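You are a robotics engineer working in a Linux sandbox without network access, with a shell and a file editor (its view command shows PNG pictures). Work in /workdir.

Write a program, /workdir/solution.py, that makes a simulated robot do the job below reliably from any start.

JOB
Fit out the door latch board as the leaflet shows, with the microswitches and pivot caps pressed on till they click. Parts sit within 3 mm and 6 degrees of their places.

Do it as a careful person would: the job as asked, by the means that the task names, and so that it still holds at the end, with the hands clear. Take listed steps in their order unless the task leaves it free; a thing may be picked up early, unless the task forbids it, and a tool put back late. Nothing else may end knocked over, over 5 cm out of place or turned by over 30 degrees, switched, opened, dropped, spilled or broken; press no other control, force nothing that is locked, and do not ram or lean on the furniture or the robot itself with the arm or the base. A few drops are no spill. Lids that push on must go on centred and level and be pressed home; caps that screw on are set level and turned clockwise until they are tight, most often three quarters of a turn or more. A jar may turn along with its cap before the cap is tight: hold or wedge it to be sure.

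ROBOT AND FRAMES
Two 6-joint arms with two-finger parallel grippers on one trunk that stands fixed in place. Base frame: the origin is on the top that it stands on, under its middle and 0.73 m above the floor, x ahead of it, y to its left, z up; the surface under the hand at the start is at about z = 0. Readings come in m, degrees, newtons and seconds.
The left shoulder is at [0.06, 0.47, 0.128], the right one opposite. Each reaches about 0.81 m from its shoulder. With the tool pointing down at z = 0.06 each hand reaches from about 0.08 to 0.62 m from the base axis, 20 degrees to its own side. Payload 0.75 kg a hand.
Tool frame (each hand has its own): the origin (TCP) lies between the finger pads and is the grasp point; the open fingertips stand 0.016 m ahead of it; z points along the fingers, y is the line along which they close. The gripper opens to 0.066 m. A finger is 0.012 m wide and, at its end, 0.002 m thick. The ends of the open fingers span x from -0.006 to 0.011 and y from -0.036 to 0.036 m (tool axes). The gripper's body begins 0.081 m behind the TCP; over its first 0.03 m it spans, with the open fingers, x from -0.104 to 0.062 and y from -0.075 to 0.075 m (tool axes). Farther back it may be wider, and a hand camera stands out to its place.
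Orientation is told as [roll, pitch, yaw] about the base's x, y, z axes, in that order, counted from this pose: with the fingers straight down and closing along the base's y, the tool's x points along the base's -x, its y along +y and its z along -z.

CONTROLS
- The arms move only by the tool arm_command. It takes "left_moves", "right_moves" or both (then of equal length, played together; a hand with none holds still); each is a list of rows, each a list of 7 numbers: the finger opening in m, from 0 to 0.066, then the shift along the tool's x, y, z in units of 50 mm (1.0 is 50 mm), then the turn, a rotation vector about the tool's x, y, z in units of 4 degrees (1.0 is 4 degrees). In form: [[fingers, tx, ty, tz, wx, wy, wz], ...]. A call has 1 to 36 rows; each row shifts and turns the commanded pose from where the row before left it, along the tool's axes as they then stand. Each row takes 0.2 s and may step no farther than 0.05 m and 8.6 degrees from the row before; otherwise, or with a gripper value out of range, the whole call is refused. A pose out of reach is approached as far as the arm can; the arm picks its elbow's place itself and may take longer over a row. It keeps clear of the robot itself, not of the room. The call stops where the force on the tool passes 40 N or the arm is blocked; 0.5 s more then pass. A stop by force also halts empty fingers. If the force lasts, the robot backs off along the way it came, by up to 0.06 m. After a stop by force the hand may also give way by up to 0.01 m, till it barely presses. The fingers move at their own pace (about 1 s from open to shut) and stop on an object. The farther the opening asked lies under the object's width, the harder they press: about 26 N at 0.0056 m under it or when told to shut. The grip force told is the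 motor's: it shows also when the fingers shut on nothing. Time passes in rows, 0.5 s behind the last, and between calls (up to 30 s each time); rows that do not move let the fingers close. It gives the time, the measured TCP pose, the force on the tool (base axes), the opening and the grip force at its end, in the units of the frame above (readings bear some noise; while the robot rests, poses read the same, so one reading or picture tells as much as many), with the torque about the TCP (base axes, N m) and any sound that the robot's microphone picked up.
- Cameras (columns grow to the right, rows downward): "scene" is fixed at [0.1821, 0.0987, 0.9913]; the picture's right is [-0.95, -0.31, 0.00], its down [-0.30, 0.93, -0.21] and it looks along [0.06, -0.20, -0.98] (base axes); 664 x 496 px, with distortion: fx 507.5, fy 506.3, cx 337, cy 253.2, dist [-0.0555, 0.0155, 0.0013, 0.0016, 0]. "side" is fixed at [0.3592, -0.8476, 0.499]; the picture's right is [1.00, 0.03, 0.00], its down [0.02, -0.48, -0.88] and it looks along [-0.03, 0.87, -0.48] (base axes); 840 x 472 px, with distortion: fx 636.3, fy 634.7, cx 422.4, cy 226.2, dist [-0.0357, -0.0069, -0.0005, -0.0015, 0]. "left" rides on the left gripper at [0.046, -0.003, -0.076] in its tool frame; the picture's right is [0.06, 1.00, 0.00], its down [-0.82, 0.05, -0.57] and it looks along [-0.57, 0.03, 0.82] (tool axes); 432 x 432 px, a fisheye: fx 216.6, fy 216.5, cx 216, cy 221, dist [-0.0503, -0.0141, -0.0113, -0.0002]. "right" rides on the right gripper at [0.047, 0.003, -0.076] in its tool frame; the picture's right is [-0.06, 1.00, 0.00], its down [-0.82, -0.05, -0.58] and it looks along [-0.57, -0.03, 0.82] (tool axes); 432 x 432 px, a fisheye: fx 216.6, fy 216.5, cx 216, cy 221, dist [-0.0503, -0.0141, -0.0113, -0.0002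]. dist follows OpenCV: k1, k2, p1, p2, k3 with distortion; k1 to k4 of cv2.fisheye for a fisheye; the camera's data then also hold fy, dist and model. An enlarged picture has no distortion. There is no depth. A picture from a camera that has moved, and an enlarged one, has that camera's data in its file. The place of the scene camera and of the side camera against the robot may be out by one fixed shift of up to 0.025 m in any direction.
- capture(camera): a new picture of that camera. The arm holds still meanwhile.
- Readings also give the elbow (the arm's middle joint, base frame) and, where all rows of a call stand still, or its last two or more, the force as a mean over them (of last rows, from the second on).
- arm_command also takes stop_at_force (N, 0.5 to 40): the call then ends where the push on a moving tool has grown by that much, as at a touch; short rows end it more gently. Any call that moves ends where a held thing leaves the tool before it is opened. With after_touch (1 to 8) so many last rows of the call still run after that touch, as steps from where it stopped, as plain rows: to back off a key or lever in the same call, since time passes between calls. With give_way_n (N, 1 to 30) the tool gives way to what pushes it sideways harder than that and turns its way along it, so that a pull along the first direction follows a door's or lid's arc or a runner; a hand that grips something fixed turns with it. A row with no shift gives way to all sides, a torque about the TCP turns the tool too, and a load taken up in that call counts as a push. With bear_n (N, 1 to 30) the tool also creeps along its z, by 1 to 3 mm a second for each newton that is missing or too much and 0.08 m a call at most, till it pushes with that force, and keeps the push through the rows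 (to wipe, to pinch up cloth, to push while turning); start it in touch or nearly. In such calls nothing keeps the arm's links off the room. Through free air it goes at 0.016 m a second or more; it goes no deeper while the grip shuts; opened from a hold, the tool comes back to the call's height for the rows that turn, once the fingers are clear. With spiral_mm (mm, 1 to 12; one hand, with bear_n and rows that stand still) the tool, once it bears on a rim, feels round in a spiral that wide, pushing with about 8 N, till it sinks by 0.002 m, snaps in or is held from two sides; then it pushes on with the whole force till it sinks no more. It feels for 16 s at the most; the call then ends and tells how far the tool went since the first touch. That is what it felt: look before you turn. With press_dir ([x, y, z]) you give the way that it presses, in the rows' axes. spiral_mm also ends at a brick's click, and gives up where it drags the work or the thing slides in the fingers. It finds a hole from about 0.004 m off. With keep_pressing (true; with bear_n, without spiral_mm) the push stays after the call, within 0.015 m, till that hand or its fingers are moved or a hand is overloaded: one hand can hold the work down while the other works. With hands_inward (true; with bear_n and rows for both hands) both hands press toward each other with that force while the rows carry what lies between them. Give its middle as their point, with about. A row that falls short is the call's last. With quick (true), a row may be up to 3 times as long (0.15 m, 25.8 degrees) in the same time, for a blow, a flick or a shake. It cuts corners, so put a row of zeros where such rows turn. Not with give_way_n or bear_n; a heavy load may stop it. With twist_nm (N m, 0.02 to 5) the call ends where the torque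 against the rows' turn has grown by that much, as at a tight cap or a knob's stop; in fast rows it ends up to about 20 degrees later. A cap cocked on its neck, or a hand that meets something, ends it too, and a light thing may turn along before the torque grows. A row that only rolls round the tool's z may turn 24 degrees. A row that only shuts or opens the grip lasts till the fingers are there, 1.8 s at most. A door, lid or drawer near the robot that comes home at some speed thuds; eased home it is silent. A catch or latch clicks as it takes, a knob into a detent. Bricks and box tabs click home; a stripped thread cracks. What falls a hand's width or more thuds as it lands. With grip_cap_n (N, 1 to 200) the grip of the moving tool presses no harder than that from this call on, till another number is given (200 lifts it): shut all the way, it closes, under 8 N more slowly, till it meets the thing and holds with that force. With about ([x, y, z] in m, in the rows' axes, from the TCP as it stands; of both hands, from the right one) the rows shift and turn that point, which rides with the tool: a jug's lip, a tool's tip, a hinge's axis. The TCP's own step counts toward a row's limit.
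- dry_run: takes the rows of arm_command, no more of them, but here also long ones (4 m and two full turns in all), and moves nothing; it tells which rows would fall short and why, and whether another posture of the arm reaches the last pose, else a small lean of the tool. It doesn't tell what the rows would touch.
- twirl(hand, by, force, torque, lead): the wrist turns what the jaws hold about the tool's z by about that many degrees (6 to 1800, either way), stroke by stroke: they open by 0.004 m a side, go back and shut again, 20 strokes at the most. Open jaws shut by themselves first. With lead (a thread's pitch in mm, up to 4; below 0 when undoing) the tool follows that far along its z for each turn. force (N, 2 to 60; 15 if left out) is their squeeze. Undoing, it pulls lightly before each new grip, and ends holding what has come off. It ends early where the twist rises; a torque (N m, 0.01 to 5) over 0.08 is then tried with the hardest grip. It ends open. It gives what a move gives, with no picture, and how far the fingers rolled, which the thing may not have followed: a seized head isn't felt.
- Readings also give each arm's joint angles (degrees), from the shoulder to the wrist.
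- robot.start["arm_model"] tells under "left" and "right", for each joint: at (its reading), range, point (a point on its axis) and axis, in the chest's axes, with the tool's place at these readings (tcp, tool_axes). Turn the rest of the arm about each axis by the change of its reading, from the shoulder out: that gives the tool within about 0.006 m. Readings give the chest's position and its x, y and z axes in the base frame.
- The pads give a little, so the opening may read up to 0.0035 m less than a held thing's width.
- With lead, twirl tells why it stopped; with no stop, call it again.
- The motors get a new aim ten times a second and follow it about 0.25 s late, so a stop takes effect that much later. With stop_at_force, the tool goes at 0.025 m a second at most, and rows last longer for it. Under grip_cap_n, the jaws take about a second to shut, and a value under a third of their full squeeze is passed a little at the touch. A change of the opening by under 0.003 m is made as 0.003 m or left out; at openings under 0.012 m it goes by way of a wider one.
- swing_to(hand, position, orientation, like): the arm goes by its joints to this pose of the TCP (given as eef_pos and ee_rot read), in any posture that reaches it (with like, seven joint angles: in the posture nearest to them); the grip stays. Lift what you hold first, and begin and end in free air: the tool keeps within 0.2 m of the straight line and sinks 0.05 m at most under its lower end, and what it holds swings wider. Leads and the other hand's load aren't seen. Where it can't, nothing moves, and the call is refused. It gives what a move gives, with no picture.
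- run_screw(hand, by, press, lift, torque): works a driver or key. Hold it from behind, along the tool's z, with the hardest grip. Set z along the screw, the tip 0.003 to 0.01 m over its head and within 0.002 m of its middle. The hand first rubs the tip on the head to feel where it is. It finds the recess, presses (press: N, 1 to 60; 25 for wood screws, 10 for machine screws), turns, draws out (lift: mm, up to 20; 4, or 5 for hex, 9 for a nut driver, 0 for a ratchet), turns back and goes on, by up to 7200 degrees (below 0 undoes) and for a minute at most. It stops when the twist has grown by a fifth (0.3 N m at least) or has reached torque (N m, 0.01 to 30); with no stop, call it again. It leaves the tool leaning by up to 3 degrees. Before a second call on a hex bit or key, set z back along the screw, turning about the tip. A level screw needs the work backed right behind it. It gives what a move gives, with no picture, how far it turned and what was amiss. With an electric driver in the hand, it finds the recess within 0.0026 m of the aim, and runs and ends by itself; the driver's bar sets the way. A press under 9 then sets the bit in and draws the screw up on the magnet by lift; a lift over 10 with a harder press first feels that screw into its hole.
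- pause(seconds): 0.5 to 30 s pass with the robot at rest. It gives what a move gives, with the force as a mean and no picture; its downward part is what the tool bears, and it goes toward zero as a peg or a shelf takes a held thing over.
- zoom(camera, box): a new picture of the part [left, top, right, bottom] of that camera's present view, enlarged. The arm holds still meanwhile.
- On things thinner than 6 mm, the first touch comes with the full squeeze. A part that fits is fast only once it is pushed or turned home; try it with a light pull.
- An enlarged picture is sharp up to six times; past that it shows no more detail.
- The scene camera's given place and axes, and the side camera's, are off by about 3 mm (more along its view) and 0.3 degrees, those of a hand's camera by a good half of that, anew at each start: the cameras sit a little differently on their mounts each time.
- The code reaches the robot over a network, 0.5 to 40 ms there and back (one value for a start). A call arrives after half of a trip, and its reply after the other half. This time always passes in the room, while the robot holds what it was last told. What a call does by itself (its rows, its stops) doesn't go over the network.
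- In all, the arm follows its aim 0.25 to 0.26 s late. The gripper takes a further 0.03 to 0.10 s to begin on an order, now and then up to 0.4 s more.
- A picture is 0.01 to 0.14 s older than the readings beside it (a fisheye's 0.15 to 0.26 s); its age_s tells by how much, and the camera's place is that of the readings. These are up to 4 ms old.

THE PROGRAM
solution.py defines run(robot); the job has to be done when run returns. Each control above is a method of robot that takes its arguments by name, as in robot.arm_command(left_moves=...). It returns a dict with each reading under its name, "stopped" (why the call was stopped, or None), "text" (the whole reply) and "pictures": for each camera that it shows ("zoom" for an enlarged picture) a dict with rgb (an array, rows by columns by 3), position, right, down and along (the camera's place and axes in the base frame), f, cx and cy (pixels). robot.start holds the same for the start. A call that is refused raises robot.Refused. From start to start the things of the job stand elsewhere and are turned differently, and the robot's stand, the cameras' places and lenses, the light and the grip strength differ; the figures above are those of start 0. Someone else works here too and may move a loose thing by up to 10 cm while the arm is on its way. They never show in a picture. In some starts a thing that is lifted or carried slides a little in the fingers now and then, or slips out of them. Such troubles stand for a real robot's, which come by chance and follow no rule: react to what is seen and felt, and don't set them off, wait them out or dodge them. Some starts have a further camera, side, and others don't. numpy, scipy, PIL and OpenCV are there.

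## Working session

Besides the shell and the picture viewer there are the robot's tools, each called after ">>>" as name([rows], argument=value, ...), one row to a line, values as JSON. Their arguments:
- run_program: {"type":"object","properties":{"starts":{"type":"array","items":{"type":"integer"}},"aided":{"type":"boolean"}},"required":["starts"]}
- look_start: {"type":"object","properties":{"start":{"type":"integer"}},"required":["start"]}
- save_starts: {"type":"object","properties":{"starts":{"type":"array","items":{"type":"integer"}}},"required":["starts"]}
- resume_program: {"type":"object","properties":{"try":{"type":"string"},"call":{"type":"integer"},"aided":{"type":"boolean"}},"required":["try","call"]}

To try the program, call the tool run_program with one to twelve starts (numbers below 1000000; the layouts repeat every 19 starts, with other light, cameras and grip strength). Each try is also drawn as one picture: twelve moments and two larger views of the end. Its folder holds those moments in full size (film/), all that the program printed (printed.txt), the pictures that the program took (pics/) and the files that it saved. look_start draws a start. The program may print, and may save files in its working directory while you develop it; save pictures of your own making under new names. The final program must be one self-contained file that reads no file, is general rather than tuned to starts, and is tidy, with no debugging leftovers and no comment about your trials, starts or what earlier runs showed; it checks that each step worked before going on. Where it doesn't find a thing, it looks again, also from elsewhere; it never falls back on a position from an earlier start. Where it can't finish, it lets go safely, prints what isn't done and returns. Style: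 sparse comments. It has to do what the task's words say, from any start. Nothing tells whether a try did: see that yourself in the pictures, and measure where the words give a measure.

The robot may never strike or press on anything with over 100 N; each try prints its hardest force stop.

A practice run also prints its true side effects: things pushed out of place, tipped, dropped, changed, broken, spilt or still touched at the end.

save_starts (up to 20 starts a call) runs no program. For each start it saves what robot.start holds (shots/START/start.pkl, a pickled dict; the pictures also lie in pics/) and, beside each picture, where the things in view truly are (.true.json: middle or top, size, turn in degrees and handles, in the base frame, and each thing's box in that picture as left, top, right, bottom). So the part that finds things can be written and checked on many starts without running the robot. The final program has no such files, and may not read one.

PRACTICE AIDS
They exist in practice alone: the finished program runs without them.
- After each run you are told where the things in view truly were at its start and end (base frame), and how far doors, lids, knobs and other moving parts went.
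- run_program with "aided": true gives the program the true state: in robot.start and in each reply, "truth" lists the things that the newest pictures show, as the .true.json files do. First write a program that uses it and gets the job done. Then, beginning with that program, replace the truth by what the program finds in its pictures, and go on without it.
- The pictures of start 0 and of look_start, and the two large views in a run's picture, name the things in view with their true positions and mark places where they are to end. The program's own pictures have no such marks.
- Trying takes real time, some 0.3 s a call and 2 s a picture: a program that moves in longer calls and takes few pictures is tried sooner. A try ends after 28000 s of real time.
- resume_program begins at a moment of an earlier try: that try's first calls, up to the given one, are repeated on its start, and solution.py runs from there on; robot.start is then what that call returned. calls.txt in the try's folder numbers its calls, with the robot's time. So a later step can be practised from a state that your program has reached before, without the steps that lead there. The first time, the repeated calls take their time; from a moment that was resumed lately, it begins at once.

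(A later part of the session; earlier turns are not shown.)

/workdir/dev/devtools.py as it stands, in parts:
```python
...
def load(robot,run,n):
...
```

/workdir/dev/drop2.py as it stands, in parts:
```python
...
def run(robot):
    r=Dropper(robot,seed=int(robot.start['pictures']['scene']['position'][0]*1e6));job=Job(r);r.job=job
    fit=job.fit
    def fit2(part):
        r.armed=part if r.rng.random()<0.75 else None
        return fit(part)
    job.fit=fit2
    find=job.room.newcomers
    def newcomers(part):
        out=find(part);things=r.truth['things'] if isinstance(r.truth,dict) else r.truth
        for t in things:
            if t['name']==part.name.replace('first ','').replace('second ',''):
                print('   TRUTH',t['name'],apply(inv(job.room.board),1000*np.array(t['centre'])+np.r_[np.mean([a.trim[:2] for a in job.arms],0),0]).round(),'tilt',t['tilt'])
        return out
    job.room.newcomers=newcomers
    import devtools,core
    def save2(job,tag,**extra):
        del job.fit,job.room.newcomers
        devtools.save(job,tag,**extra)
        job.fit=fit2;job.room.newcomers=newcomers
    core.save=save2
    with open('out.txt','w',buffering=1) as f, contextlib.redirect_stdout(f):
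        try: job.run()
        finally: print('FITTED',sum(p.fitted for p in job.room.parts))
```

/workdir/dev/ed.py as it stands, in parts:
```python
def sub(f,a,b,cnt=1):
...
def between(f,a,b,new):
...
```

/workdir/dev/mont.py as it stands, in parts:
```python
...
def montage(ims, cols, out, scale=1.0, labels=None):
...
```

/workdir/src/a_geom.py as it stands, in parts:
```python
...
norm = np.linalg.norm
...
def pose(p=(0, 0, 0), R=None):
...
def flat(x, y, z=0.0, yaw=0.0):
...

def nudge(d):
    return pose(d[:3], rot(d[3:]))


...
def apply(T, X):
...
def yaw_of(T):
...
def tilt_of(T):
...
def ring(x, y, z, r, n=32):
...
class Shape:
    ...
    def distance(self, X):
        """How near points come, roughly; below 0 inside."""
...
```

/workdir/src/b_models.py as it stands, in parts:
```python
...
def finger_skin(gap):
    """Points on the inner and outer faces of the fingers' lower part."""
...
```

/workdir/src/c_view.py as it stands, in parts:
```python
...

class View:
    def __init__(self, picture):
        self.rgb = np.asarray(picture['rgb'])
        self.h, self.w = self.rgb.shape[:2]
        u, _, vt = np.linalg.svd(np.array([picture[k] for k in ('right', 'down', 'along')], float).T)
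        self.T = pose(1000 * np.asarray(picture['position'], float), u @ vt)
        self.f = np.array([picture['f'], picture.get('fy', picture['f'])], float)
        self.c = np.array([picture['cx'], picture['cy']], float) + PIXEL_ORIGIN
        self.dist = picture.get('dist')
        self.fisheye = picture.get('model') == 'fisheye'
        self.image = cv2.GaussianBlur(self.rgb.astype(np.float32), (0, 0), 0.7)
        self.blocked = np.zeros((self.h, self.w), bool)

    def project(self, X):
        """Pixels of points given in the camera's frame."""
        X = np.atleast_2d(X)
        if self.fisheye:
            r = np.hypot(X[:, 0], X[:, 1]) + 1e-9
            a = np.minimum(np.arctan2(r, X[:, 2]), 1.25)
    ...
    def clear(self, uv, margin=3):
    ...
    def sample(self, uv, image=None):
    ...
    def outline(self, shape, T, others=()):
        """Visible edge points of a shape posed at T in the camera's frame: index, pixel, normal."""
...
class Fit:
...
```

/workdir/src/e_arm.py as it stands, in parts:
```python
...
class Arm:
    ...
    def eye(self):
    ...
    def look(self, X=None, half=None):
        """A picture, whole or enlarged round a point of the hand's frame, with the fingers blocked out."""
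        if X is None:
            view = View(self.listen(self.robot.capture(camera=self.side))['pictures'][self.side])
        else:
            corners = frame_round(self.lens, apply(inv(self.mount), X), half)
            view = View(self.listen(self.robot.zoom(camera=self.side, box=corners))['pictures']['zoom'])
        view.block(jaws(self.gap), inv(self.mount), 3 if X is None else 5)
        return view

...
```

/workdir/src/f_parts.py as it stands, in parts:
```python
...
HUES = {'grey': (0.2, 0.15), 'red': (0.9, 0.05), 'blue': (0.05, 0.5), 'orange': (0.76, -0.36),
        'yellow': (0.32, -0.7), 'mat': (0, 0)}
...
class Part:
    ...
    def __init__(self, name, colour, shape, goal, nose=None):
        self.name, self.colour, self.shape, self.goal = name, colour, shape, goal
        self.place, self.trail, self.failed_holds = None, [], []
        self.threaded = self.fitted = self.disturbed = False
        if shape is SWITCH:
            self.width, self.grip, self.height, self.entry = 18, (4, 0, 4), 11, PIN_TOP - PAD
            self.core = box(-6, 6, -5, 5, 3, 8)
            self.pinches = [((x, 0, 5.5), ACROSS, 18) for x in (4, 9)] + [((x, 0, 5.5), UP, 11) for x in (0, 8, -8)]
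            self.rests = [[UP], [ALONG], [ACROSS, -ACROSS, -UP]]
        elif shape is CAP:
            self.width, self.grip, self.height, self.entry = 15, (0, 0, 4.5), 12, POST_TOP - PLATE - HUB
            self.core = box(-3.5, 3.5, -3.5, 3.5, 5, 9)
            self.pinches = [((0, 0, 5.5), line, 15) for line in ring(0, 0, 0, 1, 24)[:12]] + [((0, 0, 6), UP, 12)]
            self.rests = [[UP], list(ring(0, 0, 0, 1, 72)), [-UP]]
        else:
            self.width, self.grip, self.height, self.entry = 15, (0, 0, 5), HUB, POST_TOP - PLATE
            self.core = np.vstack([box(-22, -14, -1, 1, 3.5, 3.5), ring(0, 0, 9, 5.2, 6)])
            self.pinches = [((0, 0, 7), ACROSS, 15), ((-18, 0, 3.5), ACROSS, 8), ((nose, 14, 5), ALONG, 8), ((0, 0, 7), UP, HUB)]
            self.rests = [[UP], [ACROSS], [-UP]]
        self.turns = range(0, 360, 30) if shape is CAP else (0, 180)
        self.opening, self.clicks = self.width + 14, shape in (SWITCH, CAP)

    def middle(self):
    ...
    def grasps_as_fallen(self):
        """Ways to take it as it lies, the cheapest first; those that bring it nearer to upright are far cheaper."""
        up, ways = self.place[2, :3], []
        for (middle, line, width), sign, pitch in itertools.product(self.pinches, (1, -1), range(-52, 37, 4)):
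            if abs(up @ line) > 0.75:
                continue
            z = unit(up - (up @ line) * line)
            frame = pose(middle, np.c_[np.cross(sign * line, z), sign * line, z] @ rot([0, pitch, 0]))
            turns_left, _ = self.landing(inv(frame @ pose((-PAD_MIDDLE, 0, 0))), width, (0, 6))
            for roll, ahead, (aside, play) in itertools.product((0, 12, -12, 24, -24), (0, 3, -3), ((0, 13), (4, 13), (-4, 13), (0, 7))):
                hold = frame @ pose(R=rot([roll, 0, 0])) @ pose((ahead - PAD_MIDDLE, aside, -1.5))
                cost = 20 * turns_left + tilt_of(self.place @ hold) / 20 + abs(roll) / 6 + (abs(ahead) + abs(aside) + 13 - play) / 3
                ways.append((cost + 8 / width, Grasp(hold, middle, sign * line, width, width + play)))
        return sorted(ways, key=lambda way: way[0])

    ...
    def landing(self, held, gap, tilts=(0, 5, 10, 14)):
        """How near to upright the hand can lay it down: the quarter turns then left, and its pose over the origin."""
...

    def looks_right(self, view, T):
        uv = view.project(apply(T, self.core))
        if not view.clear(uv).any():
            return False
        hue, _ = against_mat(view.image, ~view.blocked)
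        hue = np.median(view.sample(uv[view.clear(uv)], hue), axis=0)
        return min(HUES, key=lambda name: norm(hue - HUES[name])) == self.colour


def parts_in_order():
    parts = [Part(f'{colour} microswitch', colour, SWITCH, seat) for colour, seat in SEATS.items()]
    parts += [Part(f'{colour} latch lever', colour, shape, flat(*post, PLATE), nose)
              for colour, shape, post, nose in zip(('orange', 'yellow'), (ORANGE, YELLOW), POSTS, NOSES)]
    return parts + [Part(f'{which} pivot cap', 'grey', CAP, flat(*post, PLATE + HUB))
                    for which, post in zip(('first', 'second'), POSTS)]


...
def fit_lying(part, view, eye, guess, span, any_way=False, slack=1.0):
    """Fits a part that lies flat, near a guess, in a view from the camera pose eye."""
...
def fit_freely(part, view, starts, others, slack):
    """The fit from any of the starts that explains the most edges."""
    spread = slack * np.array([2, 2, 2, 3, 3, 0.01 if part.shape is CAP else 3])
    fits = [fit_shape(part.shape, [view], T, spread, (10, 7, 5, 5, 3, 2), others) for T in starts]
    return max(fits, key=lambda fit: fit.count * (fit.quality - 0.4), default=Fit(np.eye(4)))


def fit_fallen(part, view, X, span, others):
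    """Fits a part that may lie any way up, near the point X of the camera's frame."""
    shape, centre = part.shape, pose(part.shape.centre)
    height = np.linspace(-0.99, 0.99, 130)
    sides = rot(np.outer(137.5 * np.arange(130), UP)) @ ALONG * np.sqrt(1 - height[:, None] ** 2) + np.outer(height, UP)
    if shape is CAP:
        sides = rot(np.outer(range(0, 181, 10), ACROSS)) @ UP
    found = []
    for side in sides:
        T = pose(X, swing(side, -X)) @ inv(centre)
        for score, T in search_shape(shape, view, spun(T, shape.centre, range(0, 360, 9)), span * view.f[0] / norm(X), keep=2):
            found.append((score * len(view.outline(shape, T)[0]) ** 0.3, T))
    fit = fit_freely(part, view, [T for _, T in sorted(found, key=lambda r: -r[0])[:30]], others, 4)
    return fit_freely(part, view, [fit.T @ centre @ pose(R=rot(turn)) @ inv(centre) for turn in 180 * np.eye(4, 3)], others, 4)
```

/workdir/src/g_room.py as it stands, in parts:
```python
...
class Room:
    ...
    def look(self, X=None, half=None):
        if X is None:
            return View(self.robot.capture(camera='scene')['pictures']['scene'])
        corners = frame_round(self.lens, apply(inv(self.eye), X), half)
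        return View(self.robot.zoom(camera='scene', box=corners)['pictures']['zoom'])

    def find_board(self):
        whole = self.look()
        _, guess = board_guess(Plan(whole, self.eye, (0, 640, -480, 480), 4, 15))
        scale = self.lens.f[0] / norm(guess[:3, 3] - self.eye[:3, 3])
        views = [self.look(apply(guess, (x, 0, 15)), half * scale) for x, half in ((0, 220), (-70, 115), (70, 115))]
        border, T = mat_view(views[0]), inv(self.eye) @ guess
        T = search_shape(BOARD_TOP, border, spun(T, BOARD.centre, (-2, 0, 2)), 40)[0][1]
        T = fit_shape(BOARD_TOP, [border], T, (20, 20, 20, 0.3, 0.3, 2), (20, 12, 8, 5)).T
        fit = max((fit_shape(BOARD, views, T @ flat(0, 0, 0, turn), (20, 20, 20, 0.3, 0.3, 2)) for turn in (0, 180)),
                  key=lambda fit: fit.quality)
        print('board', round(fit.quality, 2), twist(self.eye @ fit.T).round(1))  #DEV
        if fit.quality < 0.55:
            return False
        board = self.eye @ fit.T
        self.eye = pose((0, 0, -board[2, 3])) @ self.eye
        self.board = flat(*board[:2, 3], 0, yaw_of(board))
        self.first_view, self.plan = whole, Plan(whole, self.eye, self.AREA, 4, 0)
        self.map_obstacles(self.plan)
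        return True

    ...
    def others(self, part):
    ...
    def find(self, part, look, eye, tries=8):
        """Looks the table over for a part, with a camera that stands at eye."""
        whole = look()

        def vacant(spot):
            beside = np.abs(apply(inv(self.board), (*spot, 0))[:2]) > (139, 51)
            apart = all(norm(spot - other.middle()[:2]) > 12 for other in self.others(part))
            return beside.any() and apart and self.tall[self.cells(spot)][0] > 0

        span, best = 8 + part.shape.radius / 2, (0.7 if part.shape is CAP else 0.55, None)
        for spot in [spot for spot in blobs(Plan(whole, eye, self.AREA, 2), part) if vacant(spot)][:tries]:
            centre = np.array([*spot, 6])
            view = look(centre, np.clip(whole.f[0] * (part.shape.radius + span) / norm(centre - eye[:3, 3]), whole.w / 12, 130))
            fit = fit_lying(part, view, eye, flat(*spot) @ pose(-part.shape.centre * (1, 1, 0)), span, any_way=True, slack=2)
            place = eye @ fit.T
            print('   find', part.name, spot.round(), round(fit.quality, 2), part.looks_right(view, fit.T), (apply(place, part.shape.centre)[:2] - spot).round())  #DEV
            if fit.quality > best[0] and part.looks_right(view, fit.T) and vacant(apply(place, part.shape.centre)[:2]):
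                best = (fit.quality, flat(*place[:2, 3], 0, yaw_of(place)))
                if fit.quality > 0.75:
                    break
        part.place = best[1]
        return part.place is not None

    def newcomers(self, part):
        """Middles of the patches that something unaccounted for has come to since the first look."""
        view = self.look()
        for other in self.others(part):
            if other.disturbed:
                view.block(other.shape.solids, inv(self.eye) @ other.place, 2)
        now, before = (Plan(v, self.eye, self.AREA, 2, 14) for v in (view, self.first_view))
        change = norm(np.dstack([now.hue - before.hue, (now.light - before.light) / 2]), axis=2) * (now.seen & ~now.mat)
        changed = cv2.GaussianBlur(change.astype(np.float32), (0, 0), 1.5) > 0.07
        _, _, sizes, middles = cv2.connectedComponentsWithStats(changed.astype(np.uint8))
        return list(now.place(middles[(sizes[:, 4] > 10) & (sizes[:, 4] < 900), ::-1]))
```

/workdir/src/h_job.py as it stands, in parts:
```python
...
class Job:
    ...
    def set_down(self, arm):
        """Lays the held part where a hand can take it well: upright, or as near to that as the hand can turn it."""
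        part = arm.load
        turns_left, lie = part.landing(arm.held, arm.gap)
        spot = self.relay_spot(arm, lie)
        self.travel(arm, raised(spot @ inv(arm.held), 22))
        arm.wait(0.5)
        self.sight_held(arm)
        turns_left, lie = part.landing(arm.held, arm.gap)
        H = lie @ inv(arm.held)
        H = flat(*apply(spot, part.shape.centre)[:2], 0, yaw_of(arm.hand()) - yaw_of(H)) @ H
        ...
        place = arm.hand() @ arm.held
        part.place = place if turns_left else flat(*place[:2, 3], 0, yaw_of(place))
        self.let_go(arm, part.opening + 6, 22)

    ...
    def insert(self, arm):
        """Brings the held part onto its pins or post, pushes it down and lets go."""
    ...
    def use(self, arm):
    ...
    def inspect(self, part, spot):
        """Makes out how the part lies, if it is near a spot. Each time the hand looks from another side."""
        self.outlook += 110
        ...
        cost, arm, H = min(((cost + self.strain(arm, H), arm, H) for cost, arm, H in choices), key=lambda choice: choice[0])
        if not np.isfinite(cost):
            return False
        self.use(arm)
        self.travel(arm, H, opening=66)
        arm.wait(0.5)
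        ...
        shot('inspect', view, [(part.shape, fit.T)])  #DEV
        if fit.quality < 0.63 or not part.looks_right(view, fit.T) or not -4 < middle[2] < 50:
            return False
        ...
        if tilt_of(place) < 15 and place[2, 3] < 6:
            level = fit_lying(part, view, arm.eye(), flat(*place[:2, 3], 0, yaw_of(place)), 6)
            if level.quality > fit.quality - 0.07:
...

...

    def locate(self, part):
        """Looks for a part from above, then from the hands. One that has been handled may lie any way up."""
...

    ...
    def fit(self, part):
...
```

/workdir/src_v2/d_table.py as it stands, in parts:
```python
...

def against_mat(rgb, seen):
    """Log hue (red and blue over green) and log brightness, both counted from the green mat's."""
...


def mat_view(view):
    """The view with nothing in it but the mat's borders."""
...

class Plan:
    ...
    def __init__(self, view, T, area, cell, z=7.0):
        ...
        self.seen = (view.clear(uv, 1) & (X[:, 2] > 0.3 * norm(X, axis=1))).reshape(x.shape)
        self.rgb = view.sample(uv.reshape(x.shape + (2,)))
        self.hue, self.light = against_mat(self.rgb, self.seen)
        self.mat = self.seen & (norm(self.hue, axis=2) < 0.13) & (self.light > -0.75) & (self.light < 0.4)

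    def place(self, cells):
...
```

```bash
cd /workdir && sed -i "s/seed=int(robot.start\['pictures'\]\['scene'\]\['position'\]\[0\]\*1e6)/seed=int(abs(robot.start['pictures']['scene']['position'][0])*1e6)/" dev/drop2.py && cp dev/drop2.py solution.py
cat > dev/story.sh <<'E'
#!/bin/bash
for d in "$@"; do echo "== $d"; grep -E "^[a-zLNTF].* |TRUTH|inspect|landing|stop:|Error|thud" /workdir/runs/$d/out.txt | grep -vE "^board|DROPPED|slipped out" | sed -E 's/ (micro|latch |pivot )[a-z]*//; s/\. / /g; s/\.\]/]/g; s/ +/ /g' | cut -c1-130; done
E
chmod +x dev/story.sh; dev/story.sh 026_start4012 026_start4014
```

```text
== 026_start4012
grey [-195 -17 6] tilt 0 left direct 0.0 lean 0 aside 0 pinch (4, 0, 4) 18 32
red [187 107 6] tilt 0 right direct 0.2 lean 0 aside 0 pinch (4, 0, 4) 18 32
 TRUTH red [78 71 11] tilt 25
 inspect [401 -69] 0.92 430 tilt 24 [77 67 13] True
red [77 67 13] tilt 24 right relay 0.6 lean 3 aside 0 pinch (4, 0, 5.5) 18 31
red: the fingers missed it
 TRUTH red [78 71 11] tilt 25
 inspect [401 -68] 0.94 306 tilt 22 [77 68 13] True
red [77 68 13] tilt 22 right relay 0.7 lean 5 aside 0 pinch (9, 0, 5.5) 18 31
 landing 0 tilt 0 hand 18 low -0.0
red [ 87 -97 6] tilt 0 right direct 0.0 lean 0 aside 0 pinch (4, 0, 4) 18 32
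blue [ 32 -135 5] tilt 0 right direct 0.0 lean 0 aside 0 pinch (4, 0, 4) 18 32
orange [ 67 119 7] tilt 0 right relay 7.0 lean 18 aside 0 pinch (0, 0, 5) 15 29
 TRUTH orange [ 34 -17 22] tilt 90
 inspect [320 -30] 0.69 279 tilt 82 [ 48 -45 20] False
 inspect [248 -19] 0.54 374 tilt 106 [ 3 -61 20] False
 inspect [456 -59] 0.13 203 tilt 72 [ 64 134 11] False
orange: it is not found
 TRUTH orange [ 34 -17 22] tilt 90
 inspect [320 -30] 0.85 369 tilt 92 [ 33 -21 22] True
orange [ 33 -21 22] tilt 92 right relay 73.3 lean 22 aside 0 pinch (0, 0, 7) 14.0 21.0
 landing 3 tilt 89 hand 0 low -0.0
orange [ 7 -158 7] tilt 89 left relay 12.1 lean 35 aside 0 pinch (-46, 14, 5) 8 21
orange: the fingers missed it
 TRUTH orange [ 23 -154 7] tilt 0
 inspect [177 -18] 0.78 437 tilt 1 [ 20 -158 7] True
orange [ 20 -158 7] tilt 0 left direct 0.0 lean 0 aside 0 pinch (0, 0, 5) 15 29
yellow [-92 108 7] tilt 0 left relay 4.0 lean 0 aside 0 pinch (0, 0, 5) 15 29
 TRUTH yellow [-43 -66 11] tilt 38
 inspect [272 51] 0.89 422 tilt 38 [-45 -70 11] True
yellow [-45 -70 11] tilt 38 left relay 2.3 lean 35 aside 0 pinch (0, 0, 7) 15 28
 landing 0 tilt 0 hand 14 low 0.0
yellow [ 9 -156 7] tilt 0 right direct 0.0 lean 0 aside 0 pinch (0, 0, 5) 15 29
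first [ 36 -84 6] tilt 0 left direct 0.0 lean 0 aside 0 pinch (0, 0, 4.5) 15 29
 TRUTH [ -47 -115 7] tilt 90
 TRUTH [233 162 6] tilt 0
 inspect [216 57] 0.73 258 tilt 92 [ -47 -119 5] True
first [ -47 -119 5] tilt 92 left relay 3.5 lean 36 aside 0 pinch (0, 0, 5.5) 15 28
 landing 0 tilt 0 hand 49 low 3.5
first [ -70 -118 6] tilt 0 left direct 0.0 lean 0 aside 0 pinch (0, 0, 4.5) 15 29
second [233 159 6] tilt 0 right direct 0.0 lean 0 aside 0 pinch (0, 0, 4.5) 15 29
 TRUTH [-39 -10 37] tilt 0
 TRUTH [116 102 7] tilt 90
 inspect [ 432 -105] 0.87 227 tilt 91 [114 98 7] True
second [114 98 7] tilt 91 right relay 4.2 lean 37 aside 0 pinch (0, 0, 5.5) 15 28
 landing 0 tilt 0 hand 51 low 2.8
second [ 88 -118 6] tilt 0 right direct 0.0 lean 0 aside 0 pinch (0, 0, 4.5) 15 29
The is fitted out.
FITTED 7
== 026_start4014
grey [-181 81 5] tilt 0 left direct 0.0 lean 0 aside 0 pinch (4, 0, 4) 18 32
red [ 106 -136 6] tilt 0 right direct 0.2 lean 0 aside 0 pinch (4, 0, 4) 18 32
 TRUTH red [ 32 -75 6] tilt 0
 inspect [297 -29] 0.89 380 tilt 2 [ 31 -69 8] True
red [ 31 -69 5] tilt 0 left relay 8.4 lean 12 aside 3 pinch (4, 0, 4) 18 32
 landing 0 tilt 0 hand 9 low 0.0
red [ -94 -104 6] tilt 0 left direct 0.0 lean 0 aside 0 pinch (4, 0, 4) 18 32
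blue [-192 -119 6] tilt 0 left relay 4.0 lean 0 aside 0 pinch (4, 0, 4) 18 32
 TRUTH blue [-123 -154 6] tilt 0
 inspect [222 129] 0.88 418 tilt 5 [-121 -147 7] True
blue [-121 -147 7] tilt 5 left relay 0.7 lean 5 aside 0 pinch (4, 0, 5.5) 18 31
 landing 0 tilt 0 hand 1 low 0.0
blue [ 7 -186 5] tilt 0 right direct 0.0 lean 0 aside 0 pinch (4, 0, 4) 18 32
orange [199 113 7] tilt 0 right relay 4.0 lean 0 aside 0 pinch (0, 0, 5) 15 29
 landing 0 tilt 0 hand 20 low -0.0
orange [ 5 -184 7] tilt 0 left direct 0.0 lean 0 aside 0 pinch (0, 0, 5) 15 29
yellow [-209 7 7] tilt 0 left relay 4.0 lean 0 aside 0 pinch (0, 0, 5) 15 29
 TRUTH yellow [ -75 -128 7] tilt 0
 inspect [240 84] 0.81 471 tilt 1 [ -73 -121 8] True
yellow [ -73 -121 7] tilt 0 left relay 4.0 lean 0 aside 0 pinch (0, 0, 5) 15 29
 landing 0 tilt 0 hand 0 low -0.0
yellow [ 5 -187 7] tilt 0 right direct 0.0 lean 0 aside 0 pinch (0, 0, 5) 15 29
first [ 44 -239 6] tilt 0 left direct 0.5 lean 0 aside 0 pinch (0, 0, 4.5) 15 29
 TRUTH [ -12 -100 6] tilt 0
 TRUTH [164 -89 6] tilt 0
 inspect [270 19] 0.84 255 tilt 1 [-14 -94 6] True
first [-14 -94 6] tilt 0 left direct 0.0 lean 0 aside 0 pinch (0, 0, 4.5) 15 29
second [163 -82 6] tilt 0 right direct 0.0 lean 0 aside 0 pinch (0, 0, 4.5) 15 29
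 TRUTH [-39 -21 37] tilt 0
 TRUTH [ 118 -119 7] tilt 90
 inspect [369 -92] 0.51 155 tilt 78 [86 -0 28] False
 inspect [ 252 -111] 0.81 229 tilt 90 [ 118 -113 5] True
second [ 118 -113 5] tilt 90 right relay 3.3 lean 36 aside 0 pinch (0, 0, 5.5) 15 28
 landing 0 tilt 5 hand 51 low 2.4
second [105 -85 6] tilt 0 right direct 0.0 lean 0 aside 0 pinch (0, 0, 4.5) 15 29
The is fitted out.
FITTED 7
```

```bash
cd /workdir && grep -n -B9 "fingers missed" runs/026_start4012/out.txt | cut -c1-330; ls runs/026_start4012/*inspect* runs/026_start4012/ck*setback*
```

```text
48-## checkpoint 154 setback
49-   TRUTH red microswitch [78. 71. 11.] tilt 25
50-   inspect [401. -69.] 0.92 430 tilt 24 [77. 67. 13.] True
51-red microswitch [77. 67. 13.] tilt 24 right relay 0.6 lean 3 aside 0 pinch (4, 0, 5.5) 18 31
52-   lying 0.95 [ 0.   0.   0.4 -0.6  0.1  0.3]
53-   lying 0.93 [-0.2 -0.  -0.2 -0.   0.2  0. ]
54-   lower (1.0 -0.1 23.9 F-1)(-0.3 1.0 20.6 F0)(-1.9 1.4 20.3 F-1)(-1.0 2.2 20.1 F-0)(-0.0 3.0 20.2 F1)(-2.1 1.3 18.6 F0)(-1.0 1.1 15.2 F0)(0.9 0.9 12.7 F1)(1.5 1.0 9.9 F2)(-1.7 -2.1 6.5 F-1)(3.3 -0.1 6.0 F2)(-0.8 -1.5 4.3 F0)(1.9 0.6 3.6 F2)(-0.4 -1.5 1.8 F0)(0.3 -1.1 1.8 F1)(-0.8 0.4 1.5 F1)(0.0 2.3 1.3 F1)(-0.8 0.3 -0.3 F1)
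55-   at grip [ 0.8 -0.2  0.3  0.1  0.  -0.1] [-3.4 -3.4  1.2]
56-   gap 19.099999999999998 
57:red microswitch: the fingers missed it
--
149-   held 0.87 [  1.6   0.6  -0.4 -25.1  -1.8  -1.1] gap 13.6
150-   held 0.82 [-1.3 -0.  -1.8 -0.3 -2.6  0.1] gap 13.6
151-   landing 3 tilt 89 hand 0 low -0.0
152-orange latch lever [   7. -158.    7.] tilt 89 left relay 12.1 lean 35 aside 0 pinch (-46, 14, 5) 8 21
153-   lying 0.87 [ 1.2  1.8 -0.2 -0.7  3.5 -0.1]
154-   lying 0.9 [ 0.3  0.2 -0.3 -0.2  1.  -0. ]
155-   lower (-10.6 3.7 19.4 F2)(-7.7 1.3 14.9 F2)(-5.4 1.3 11.7 F2)(-5.2 0.8 9.9 F2)(-5.4 -1.3 7.6 F2)(-4.7 0.5 7.1 F2)(-4.8 -0.1 6.0 F2)(-1.1 -0.4 3.2 F0)(-2.9 0.5 3.9 F2)(0.2 0.9 0.5 F4)
156-   at grip [ 0.9 -0.5 -0.5 -0.   0.   0.4] [0.  4.1 4.5]
157-   gap 0.0 
158:orange latch lever: the fingers missed it
runs/026_start4012/ck154_setback.pkl
runs/026_start4012/ck184_setback.pkl
runs/026_start4012/ck374_setback.pkl
runs/026_start4012/ck452_setback.pkl
runs/026_start4012/ck523_setback.pkl
runs/026_start4012/ck612_setback.pkl
runs/026_start4012/ck750_setback.pkl
runs/026_start4012/ck886_setback.pkl
runs/026_start4012/o161_inspect.jpg
runs/026_start4012/o199_inspect.jpg
runs/026_start4012/o384_inspect.jpg
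runs/026_start4012/o388_inspect.jpg
runs/026_start4012/o391_inspect.jpg
runs/026_start4012/o459_inspect.jpg
runs/026_start4012/o538_inspect.jpg
runs/026_start4012/o622_inspect.jpg
runs/026_start4012/o760_inspect.jpg
runs/026_start4012/o896_inspect.jpg
```

```bash
cd /workdir/runs/026_start4012 && ls o1[6-8]* o5[01]* && python ../../dev/mont.py 2>/dev/null; python - <<'E'
import sys;sys.path.insert(0,'/workdir/dev')
from mont import montage
import glob
f=['o161_inspect.jpg']+sorted(glob.glob('o16[2-9]_lying.jpg'))[-1:]+['o384_inspect.jpg','o459_inspect.jpg']+sorted(glob.glob('o4[89]*_held.jpg'))[:1]+sorted(glob.glob('o5[01]*_lying.jpg'))[-1:]
montage(f,3,'/workdir/v/m.jpg',0.5,f)
E
```

```text
o161_inspect.jpg
o164_lying.jpg
o166_lying.jpg
o510_lying.jpg
o513_lying.jpg
```

View /workdir/v/m.jpg

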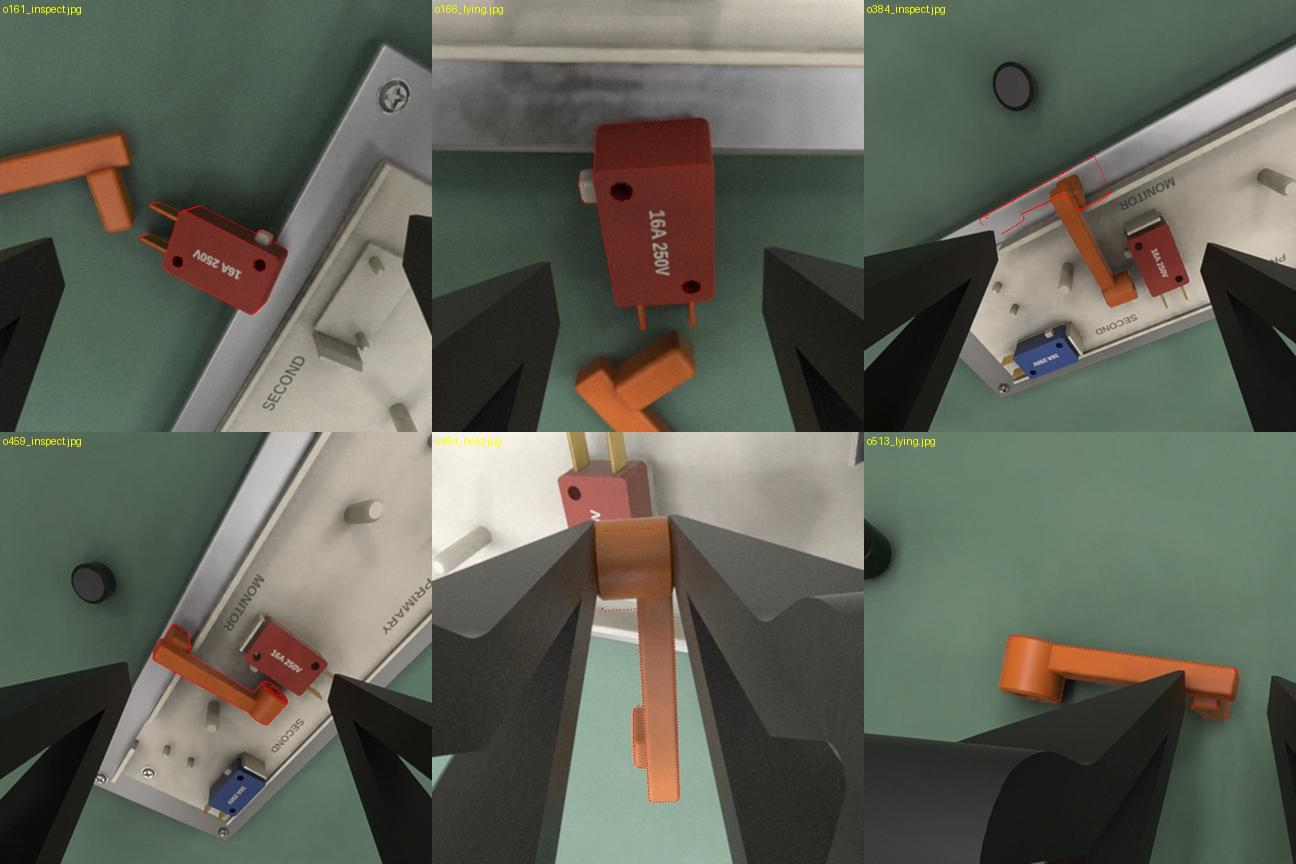

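```bash
cd /workdir/dev && cat > t33.py <<'E'
from devtools import *
D=pickle.load(open('drops.pkl','rb'));P=parts_in_order()
def ref(v):
    tone=np.log(v.image+6);hue=np.dstack([tone[...,0]-tone[...,1],tone[...,2]-tone[...,1]]);light=tone.mean(2)
    g=~v.blocked&(hue.mean(2)<-0.1)&(hue.max(2)<0.03)
    return np.r_[np.median(hue[g],0),np.median(light[g])],g.mean(),hue,light
for k,d in enumerate(D):
    a,ga,_,_=ref(d['views'][0]);b,gb,hue,light=ref(d['views'][1]);v=d['views'][1]
    x,y=v.project(apply(inv(d['eye']),d['c']))[0].astype(int)
    u=v.project(apply(inv(d['eye'])@d['board'],[(x_,y_,17) for x_ in range(-110,111,10) for y_ in (-30,0,30)]));u=u[v.clear(u)]
    pl=np.r_[np.median(v.sample(u,hue),0),np.median(v.sample(u,light))]-a if len(u)>2 else None
    if k%2==0 or P[d['part']].colour=='grey': print(k,P[d['part']].name[:8],a.round(2),(b-a).round(2),round(gb,2),'part',(np.r_[hue[y,x],light[y,x]]-a).round(2),'plate',pl if pl is None else pl.round(2))
E
OMP_NUM_THREADS=1 python t33.py
```

```text
0 grey mic [-0.26 -0.15  4.65] [ 0.   -0.   -0.31] 0.68 part [ 0.21  0.17 -0.22] plate [0.25 0.05 0.13]
2 blue mic [-0.25 -0.13  4.81] [ 0.    0.   -0.37] 0.74 part [-0.07  0.62 -0.86] plate [0.24 0.07 0.27]
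4 yellow l [-0.25 -0.15  4.62] [ 0.01  0.   -0.6 ] 0.22 part [ 0.35 -0.57 -0.57] plate [0.24 0.06 0.14]
5 first pi [-0.24 -0.13  4.72] [-0.   -0.   -0.51] 0.59 part [ 0.02  0.01 -0.79] plate [0.24 0.07 0.09]
6 second p [-0.25 -0.13  4.73] [ 0.01  0.   -0.42] 0.69 part [ 0.01 -0.02 -1.33] plate None
7 grey mic [-0.15 -0.21  5.1 ] [-0.02 -0.02 -0.51] 0.76 part [ 0.07  0.03 -0.91] plate None
8 red micr [-0.15 -0.18  4.94] [-0.02 -0.02 -0.47] 0.38 part [ 1.15 -0.08 -1.2 ] plate [ 0.23  0.04 -0.06]
10 orange l [-0.16 -0.21  4.95] [-0.   -0.01 -0.28] 0.71 part [ 0.8  -0.43 -0.23] plate None
12 first pi [-0.15 -0.19  4.78] [-0.01 -0.01 -0.4 ] 0.76 part [ 0.23  0.1  -1.24] plate None
13 second p [-0.15 -0.2   4.99] [-0.01 -0.02 -0.35] 0.66 part [ 0.07 -0.01 -1.65] plate [0.22 0.06 0.14]
14 grey mic [-0.18 -0.25  4.69] [-0.    0.   -0.25] 0.68 part [ 0.19  0.16 -0.18] plate [0.24 0.08 0.5 ]
16 yellow l [-0.16 -0.25  4.75] [ 0.01 -0.   -0.39] 0.66 part [ 0.02 -0.   -0.66] plate [0.24 0.08 0.35]
17 first pi [-0.16 -0.24  4.87] [ 0.01  0.   -0.49] 0.3 part [ 0.23  0.01 -1.07] plate [0.24 0.06 0.03]
18 second p [-0.16 -0.25  4.72] [-0.    0.   -0.41] 0.44 part [ 0.1  -0.03 -1.27] plate [0.24 0.08 0.26]
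19 grey mic [-0.21 -0.18  4.78] [ 0.    0.01 -0.35] 0.42 part [ 0.2   0.16 -0.29] plate [0.24 0.07 0.21]
20 red micr [-0.21 -0.18  4.76] [-0.    0.   -0.33] 0.45 part [ 0.48  0.08 -0.01] plate [0.24 0.07 0.34]
22 orange l [-0.21 -0.17  4.69] [ 0.01  0.   -0.35] 0.77 part [ 0.04 -0.01 -0.62] plate None
23 second p [-0.21 -0.17  4.65] [ 0.01  0.   -0.38] 0.52 part [ 0.21  0.06 -1.41] plate [0.24 0.08 0.33]
24 red micr [-0.19 -0.18  4.76] [ 0.   -0.   -0.43] 0.8 part [ 0.97  0.02 -0.69] plate None
26 yellow l [-0.18 -0.18  4.71] [ 0.  -0.  -0.3] 0.73 part [ 0.24 -0.42 -0.91] plate None
27 first pi [-0.18 -0.18  4.73] [ 0.   -0.01 -0.63] 0.54 part [ 0.22  0.12 -1.33] plate [ 0.24  0.06 -0.17]
28 second p [-0.18 -0.18  4.73] [ 0.01  0.   -0.48] 0.24 part [ 0.22  0.11 -1.33] plate [0.24 0.06 0.06]
29 grey mic [-0.26 -0.15  4.94] [-0.01 -0.01 -0.26] 0.69 part [ 0.2   0.14 -0.3 ] plate [0.23 0.06 0.28]
30 red micr [-0.25 -0.14  4.93] [-0.01 -0.02 -0.36] 0.64 part [ 0.96  0.04 -0.62] plate [0.23 0.06 0.19]
32 first pi [-0.26 -0.16  4.87] [ 0.   -0.   -0.35] 0.36 part [ 0.24  0.05 -0.67] plate [0.24 0.07 0.3 ]
33 second p [-0.26 -0.15  4.97] [-0.01 -0.01 -0.35] 0.85 part [ 0.05 -0.03 -1.35] plate None
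34 grey mic [-0.26 -0.12  4.8 ] [-0.   -0.01 -0.24] 0.69 part [ 0.19  0.15 -0.21] plate [0.23 0.06 0.32]
36 orange l [-0.23 -0.12  5.09] [-0.02 -0.01 -0.57] 0.25 part [ 0.24  0.03 -0.44] plate [0.23 0.05 0.  ]
37 first pi [-0.25 -0.13  4.82] [-0.   -0.   -0.23] 0.47 part [ 0.23  0.11 -1.17] plate [0.24 0.07 0.41]
38 second p [-0.24 -0.12  5.  ] [-0.01 -0.01 -0.33] 0.86 part [ 0.22  0.14 -0.85] plate None
39 grey mic [-0.18 -0.18  4.95] [-0.01 -0.01 -0.24] 0.78 part [ 0.19  0.15 -0.26] plate None
40 red micr [-0.18 -0.18  5.01] [-0.01 -0.01 -0.39] 0.84 part [ 0.56  0.08 -0.15] plate None
42 yellow l [-0.18 -0.18  4.89] [-0.01 -0.01 -0.24] 0.81 part [ 0.32 -0.69  0.04] plate None
```

```bash
cd /workdir/dev && python - <<'E'
from ed import *
between('d_table.py',"def against_mat(","def mat_view(","")
sub('d_table.py',"""    hue, _ = against_mat(view.image, ~view.blocked)
    plain = copy.copy(view)
    plain.image = cv2.GaussianBlur(60 + 100 * (hue.mean(2) > 0.11).astype(np.float32), (0, 0), 1.0)
    plain.image = np.dstack([plain.image] * 3)
""","""    bare = view.hue(view.image).mean(2) < 0.11
    plain = copy.copy(view)
    plain.image = np.dstack([cv2.GaussianBlur(160 - 100 * bare.astype(np.float32), (0, 0), 1.0)] * 3)
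""")
sub('d_table.py',"""        self.rgb = view.sample(uv.reshape(x.shape + (2,)))
        self.hue, self.light = against_mat(self.rgb, self.seen)
""","""        rgb = view.sample(uv.reshape(x.shape + (2,)))
        tone = tones(rgb) - mat_tone(rgb[self.seen])
        self.hue, self.light = tone[..., :2], tone[..., 2]
""")
sub('c_view.py',"""class View:
    def __init__(self, picture):
""",'''def tones(rgb):
    """Log hue (red and blue over green) and log brightness."""
    return np.log(rgb + 6) @ np.array([(1, 0, 1 / 3), (-1, -1, 1 / 3), (0, 1, 1 / 3)], np.float32)


def mat_tone(rgb):
    """The tone of the green mat among these pixels."""
    tone = tones(rgb.reshape(-1, 3))
    green = (tone[:, :2].mean(1) < -0.1) & (tone[:, :2].max(1) < 0.03)
    return np.median(tone[green] if green.sum() > 20 else tone, axis=0)


class View:
    """A picture with its camera's data. lens is a wide view of the same camera, which gives the colour cast."""

    def __init__(self, picture, lens=None):
''')
sub('c_view.py',"""        self.blocked = np.zeros((self.h, self.w), bool)

""",'''        self.blocked = np.zeros((self.h, self.w), bool)
        self.mat_hue = lens.mat_hue if lens else mat_tone(self.image)[:2]

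    def hue(self, rgb):
        return tones(rgb)[..., :2] - self.mat_hue

''')
between('f_parts.py',"        hue, _ = against_mat(view.image","        return min(HUES","""        hue = np.median(view.hue(view.sample(uv[view.clear(uv)])), axis=0)
""")
sub('e_arm.py',"['pictures'][self.side])\n        else","['pictures'][self.side], self.lens)\n        else")
sub('e_arm.py',"['pictures']['zoom'])","['pictures']['zoom'], self.lens)")
sub('g_room.py',"capture(camera='scene')['pictures']['scene'])","capture(camera='scene')['pictures']['scene'], self.lens)")
sub('g_room.py',"['pictures']['zoom'])","['pictures']['zoom'], self.lens)")
sub('f_parts.py',"for x in (4, 9)] +","for x in (6, 10)] +")
sub('f_parts.py',"""            turns_left, _ = self.landing(inv(frame @ pose((-PAD_MIDDLE, 0, 0))), width, (0, 6))
""","""            square = frame @ pose((-PAD_MIDDLE, 0, 0))
            if self.shape.distance(apply(square, finger_skin(width + 2))) < 0.5:
                continue
            turns_left, _ = self.landing(inv(square), width, (0, 6))
""")
sub('f_parts.py',"""range(0, 360, 9)), span * view.f[0] / norm(X), keep=2):
            found.append((score * len(view.outline(shape, T)[0]) ** 0.3, T))
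""","""range(0, 360, 9)), span * view.f[0] / norm(X), keep=40):
            if part.looks_right(view, T):
                found.append((score * len(view.outline(shape, T)[0]) ** 0.3, T))
                break
""")
sub('f_parts.py',"""    return max(fits, key=lambda fit: fit.count * (fit.quality - 0.4), default=Fit(np.eye(4)))
""","""    fits = [fit for fit in fits if fit.count and part.looks_right(view, fit.T)]
    return max(fits, key=lambda fit: fit.count * (fit.quality - 0.4), default=Fit(np.eye(4)))
""")
sub('h_job.py',"if fit.quality < 0.63 or not part.looks_right(view, fit.T) or not","if fit.quality < 0.63 or not")
E
grep -n against_mat ../src/*.py
cat > t34.py <<'E'
from devtools import *
import time
D=pickle.load(open('drops.pkl','rb'));P=parts_in_order()
rng=np.random.default_rng(int(sys.argv[1])+5)
for k,d in enumerate(D):
    part=P[d['part']];v=d['views'][1];t0=time.time();v.mat_hue=mat_tone(d['views'][0].image)[:2]
    c=d['c']+np.r_[rng.normal(0,4,2),0];c[2]=rng.choice([7,22]) if 10<c[2]<20 else 7 if c[2]<10 else 22
    if k%2!=int(sys.argv[1])%2: continue
    oth=[(BOARD,inv(d['eye'])@d['board'],-1.5)]
    f=fit_fallen(part,v,apply(inv(d['eye']),c),12+part.shape.radius/2,oth);W=d['eye']@f.T
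    bad=abs(tilt_of(W)-d['truth']['tilt'])>12 or f.quality<0.7
    if bad: print(k,part.name[:12],'true',d['truth']['tilt'],'got %.0f'%tilt_of(W),'q %.2f n %d'%(f.quality,f.count),'%.0fs'%(time.time()-t0),flush=True)
    if part.colour!='grey' and d['truth']['foot_top_z'][1]>0.022:
        X=apply(inv(d['board']),c);X=apply(d['board'],np.r_[np.clip(X[:2],(-120,-40),(120,40)),22])
        for q in (P[0],P[5]):
            f=fit_fallen(q,v,apply(inv(d['eye']),X),12+q.shape.radius/2,oth)
            print(k,'   false',q.name[:9],'q %.2f n %d'%(f.quality,f.count),apply(inv(d['board'])@d['eye']@f.T,q.shape.centre).round(),flush=True)
E
export OMP_NUM_THREADS=1; python t34.py 0 > a0.txt & python t34.py 1 > a1.txt; wait; sort -n a0.txt a1.txt
```

```text
3    false first piv q 0.82 n 149 [ 72. -49.  22.]
3    false grey micr q 0.53 n 442 [ 48. -56.  35.]
4    false first piv q 0.64 n 228 [ 55. -32.  26.]
4    false grey micr q 0.67 n 263 [ 45. -33.  19.]
4 yellow latch true 0 got 0 q 0.69 n 464 5s
8    false first piv q 0.56 n 229 [29.  5. 30.]
8    false grey micr q 0.62 n 232 [22. -3. 41.]
11    false first piv q 0.63 n 209 [40. 46. 15.]
11    false grey micr q 0.74 n 265 [49. 49. 21.]
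18 second pivot true 0 got 13 q 0.94 n 180 2s
25    false first piv q 0.71 n 150 [  0. -49.  27.]
25    false grey micr q 0.71 n 341 [ 15. -50.  28.]
30    false first piv q 0.64 n 181 [114.   2.  22.]
30    false grey micr q 0.67 n 334 [126. -32.  39.]
31 orange latch true 0 got 10 q 0.66 n 395 5s
35    false first piv q 0.72 n 190 [-69. -42.  32.]
35    false grey micr q 0.67 n 322 [-49. -43.  27.]
36    false first piv q 0.63 n 230 [ 77. -29.  29.]
36    false grey micr q 0.60 n 442 [ 89. -38.  37.]
```

```bash
cd /workdir/dev && python - <<'E'
from ed import *
between('f_parts.py',"    def looks_right(","def parts_in_order",'''    def looks_right(self, view, T):
        """Whether the picture has the part's colour where it would be; a cap is also darker than what is round it."""
        uv = view.project(apply(T, self.core))
        if not view.clear(uv).any():
            return False
        rgb = np.median(view.sample(uv[view.clear(uv)]), axis=0)
        if self.shape is CAP:
            around = view.project(ring(*apply(T, self.shape.centre), 13))
            if rgb.mean() > 0.85 * np.percentile(view.sample(around).mean(1), 75):
                return False
        return min(HUES, key=lambda name: norm(view.hue(rgb) - HUES[name])) == self.colour


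''')
sub('g_room.py',"since the first look.\"\"\"","since the first look, biggest first.\"\"\"")
sub('g_room.py',"other.place, 2)","other.place, 3)")
sub('g_room.py',"""        _, _, sizes, middles = cv2.connectedComponentsWithStats(changed.astype(np.uint8))
        return list(now.place(middles[(sizes[:, 4] > 10) & (sizes[:, 4] < 900), ::-1]))
""","""        _, _, patches, middles = cv2.connectedComponentsWithStats(changed.astype(np.uint8))
        sizes = patches[:, cv2.CC_STAT_AREA]
        return [now.place(middles[k, ::-1]) for k in np.argsort(-sizes) if 10 < sizes[k] < 900]
""")
h='h_job.py'
sub(h,'''"""Makes out how the part lies, if it is near a spot. Each time the hand looks from another side."""''','''"""How well the part is made out near a spot, and how it lies. Each time the hand looks from another side."""''')
sub(h,"""        if not np.isfinite(cost):
            return False
        self.use(arm)""","""        if not np.isfinite(cost):
            return 0, None
        self.use(arm)""")
between(h,"        if fit.quality < 0.63 or not","    def locate(",'''        twin = any(norm(middle - other.middle()) < 9 for other in self.room.others(part) if other.shape is part.shape)
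        if twin or not -4 < middle[2] < 50:
            return 0, None
        if tilt_of(place) < 15 and place[2, 3] < 6:
            level = fit_lying(part, view, arm.eye(), flat(*place[:2, 3], 0, yaw_of(place)), 6)
            if level.quality > fit.quality - 0.07:
                place = on_table(arm.eye() @ level.T)
        return fit.quality, place

    def search_nearby(self, part):
        """Inspects what has changed near where the part was last, and then those places."""
        last = [apply(place, part.shape.centre)[:2] for place in part.trail[:-3:-1]]
        spots = [spot for spot in self.room.newcomers(part) if any(norm(spot - other) < 250 for other in last)]
        least, sure = (0.72, 0.82) if part.shape is SWITCH and part.colour == 'grey' else (0.6, 0.7)
        for spot in spots[:3] + last:
            quality, place = self.inspect(part, spot)
            if quality > least:
                least, part.place = quality, place
            if quality > sure:
                break
        return part.place is not None

''')
sub('a_geom.py',"def nudge(d):","""def on_table(T):
    return flat(*T[:2, 3], 0, yaw_of(T))


def nudge(d):""")
sub(h,"arm.eye(), flat(*place[:2, 3], 0, yaw_of(place)), 6)","arm.eye(), on_table(place), 6)")
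sub(h,"place if turns_left else flat(*place[:2, 3], 0, yaw_of(place))","place if turns_left else on_table(place)")
sub('g_room.py',"flat(*place[:2, 3], 0, yaw_of(place)))","on_table(place))")
sub('g_room.py',"flat(*board[:2, 3], 0, yaw_of(board))","on_table(board)")
E
export OMP_NUM_THREADS=1; python t34.py 0 > a0.txt & python t34.py 1 > a1.txt; wait; sort -n a0.txt a1.txt | grep -v "false grey"; ls t2[0-5].py | xargs grep -l "\.find(" 
```

```text
3    false first piv q 0.43 n 104 [ 63. -36.  24.]
4    false first piv q 0.64 n 228 [ 55. -32.  26.]
4 yellow latch true 0 got 0 q 0.69 n 464 5s
8    false first piv q 0.44 n 205 [60. 25. 19.]
11    false first piv q 0.00 n 0 [ 14.  97. 148.]
18 second pivot true 0 got 13 q 0.94 n 180 1s
25    false first piv q 0.59 n 105 [ -3. -35.  25.]
30    false first piv q 0.51 n 232 [117. -26.  29.]
31 orange latch true 0 got 10 q 0.66 n 395 5s
35    false first piv q 0.72 n 190 [-69. -42.  32.]
36    false first piv q 0.61 n 188 [ 63. -31.  26.]
```

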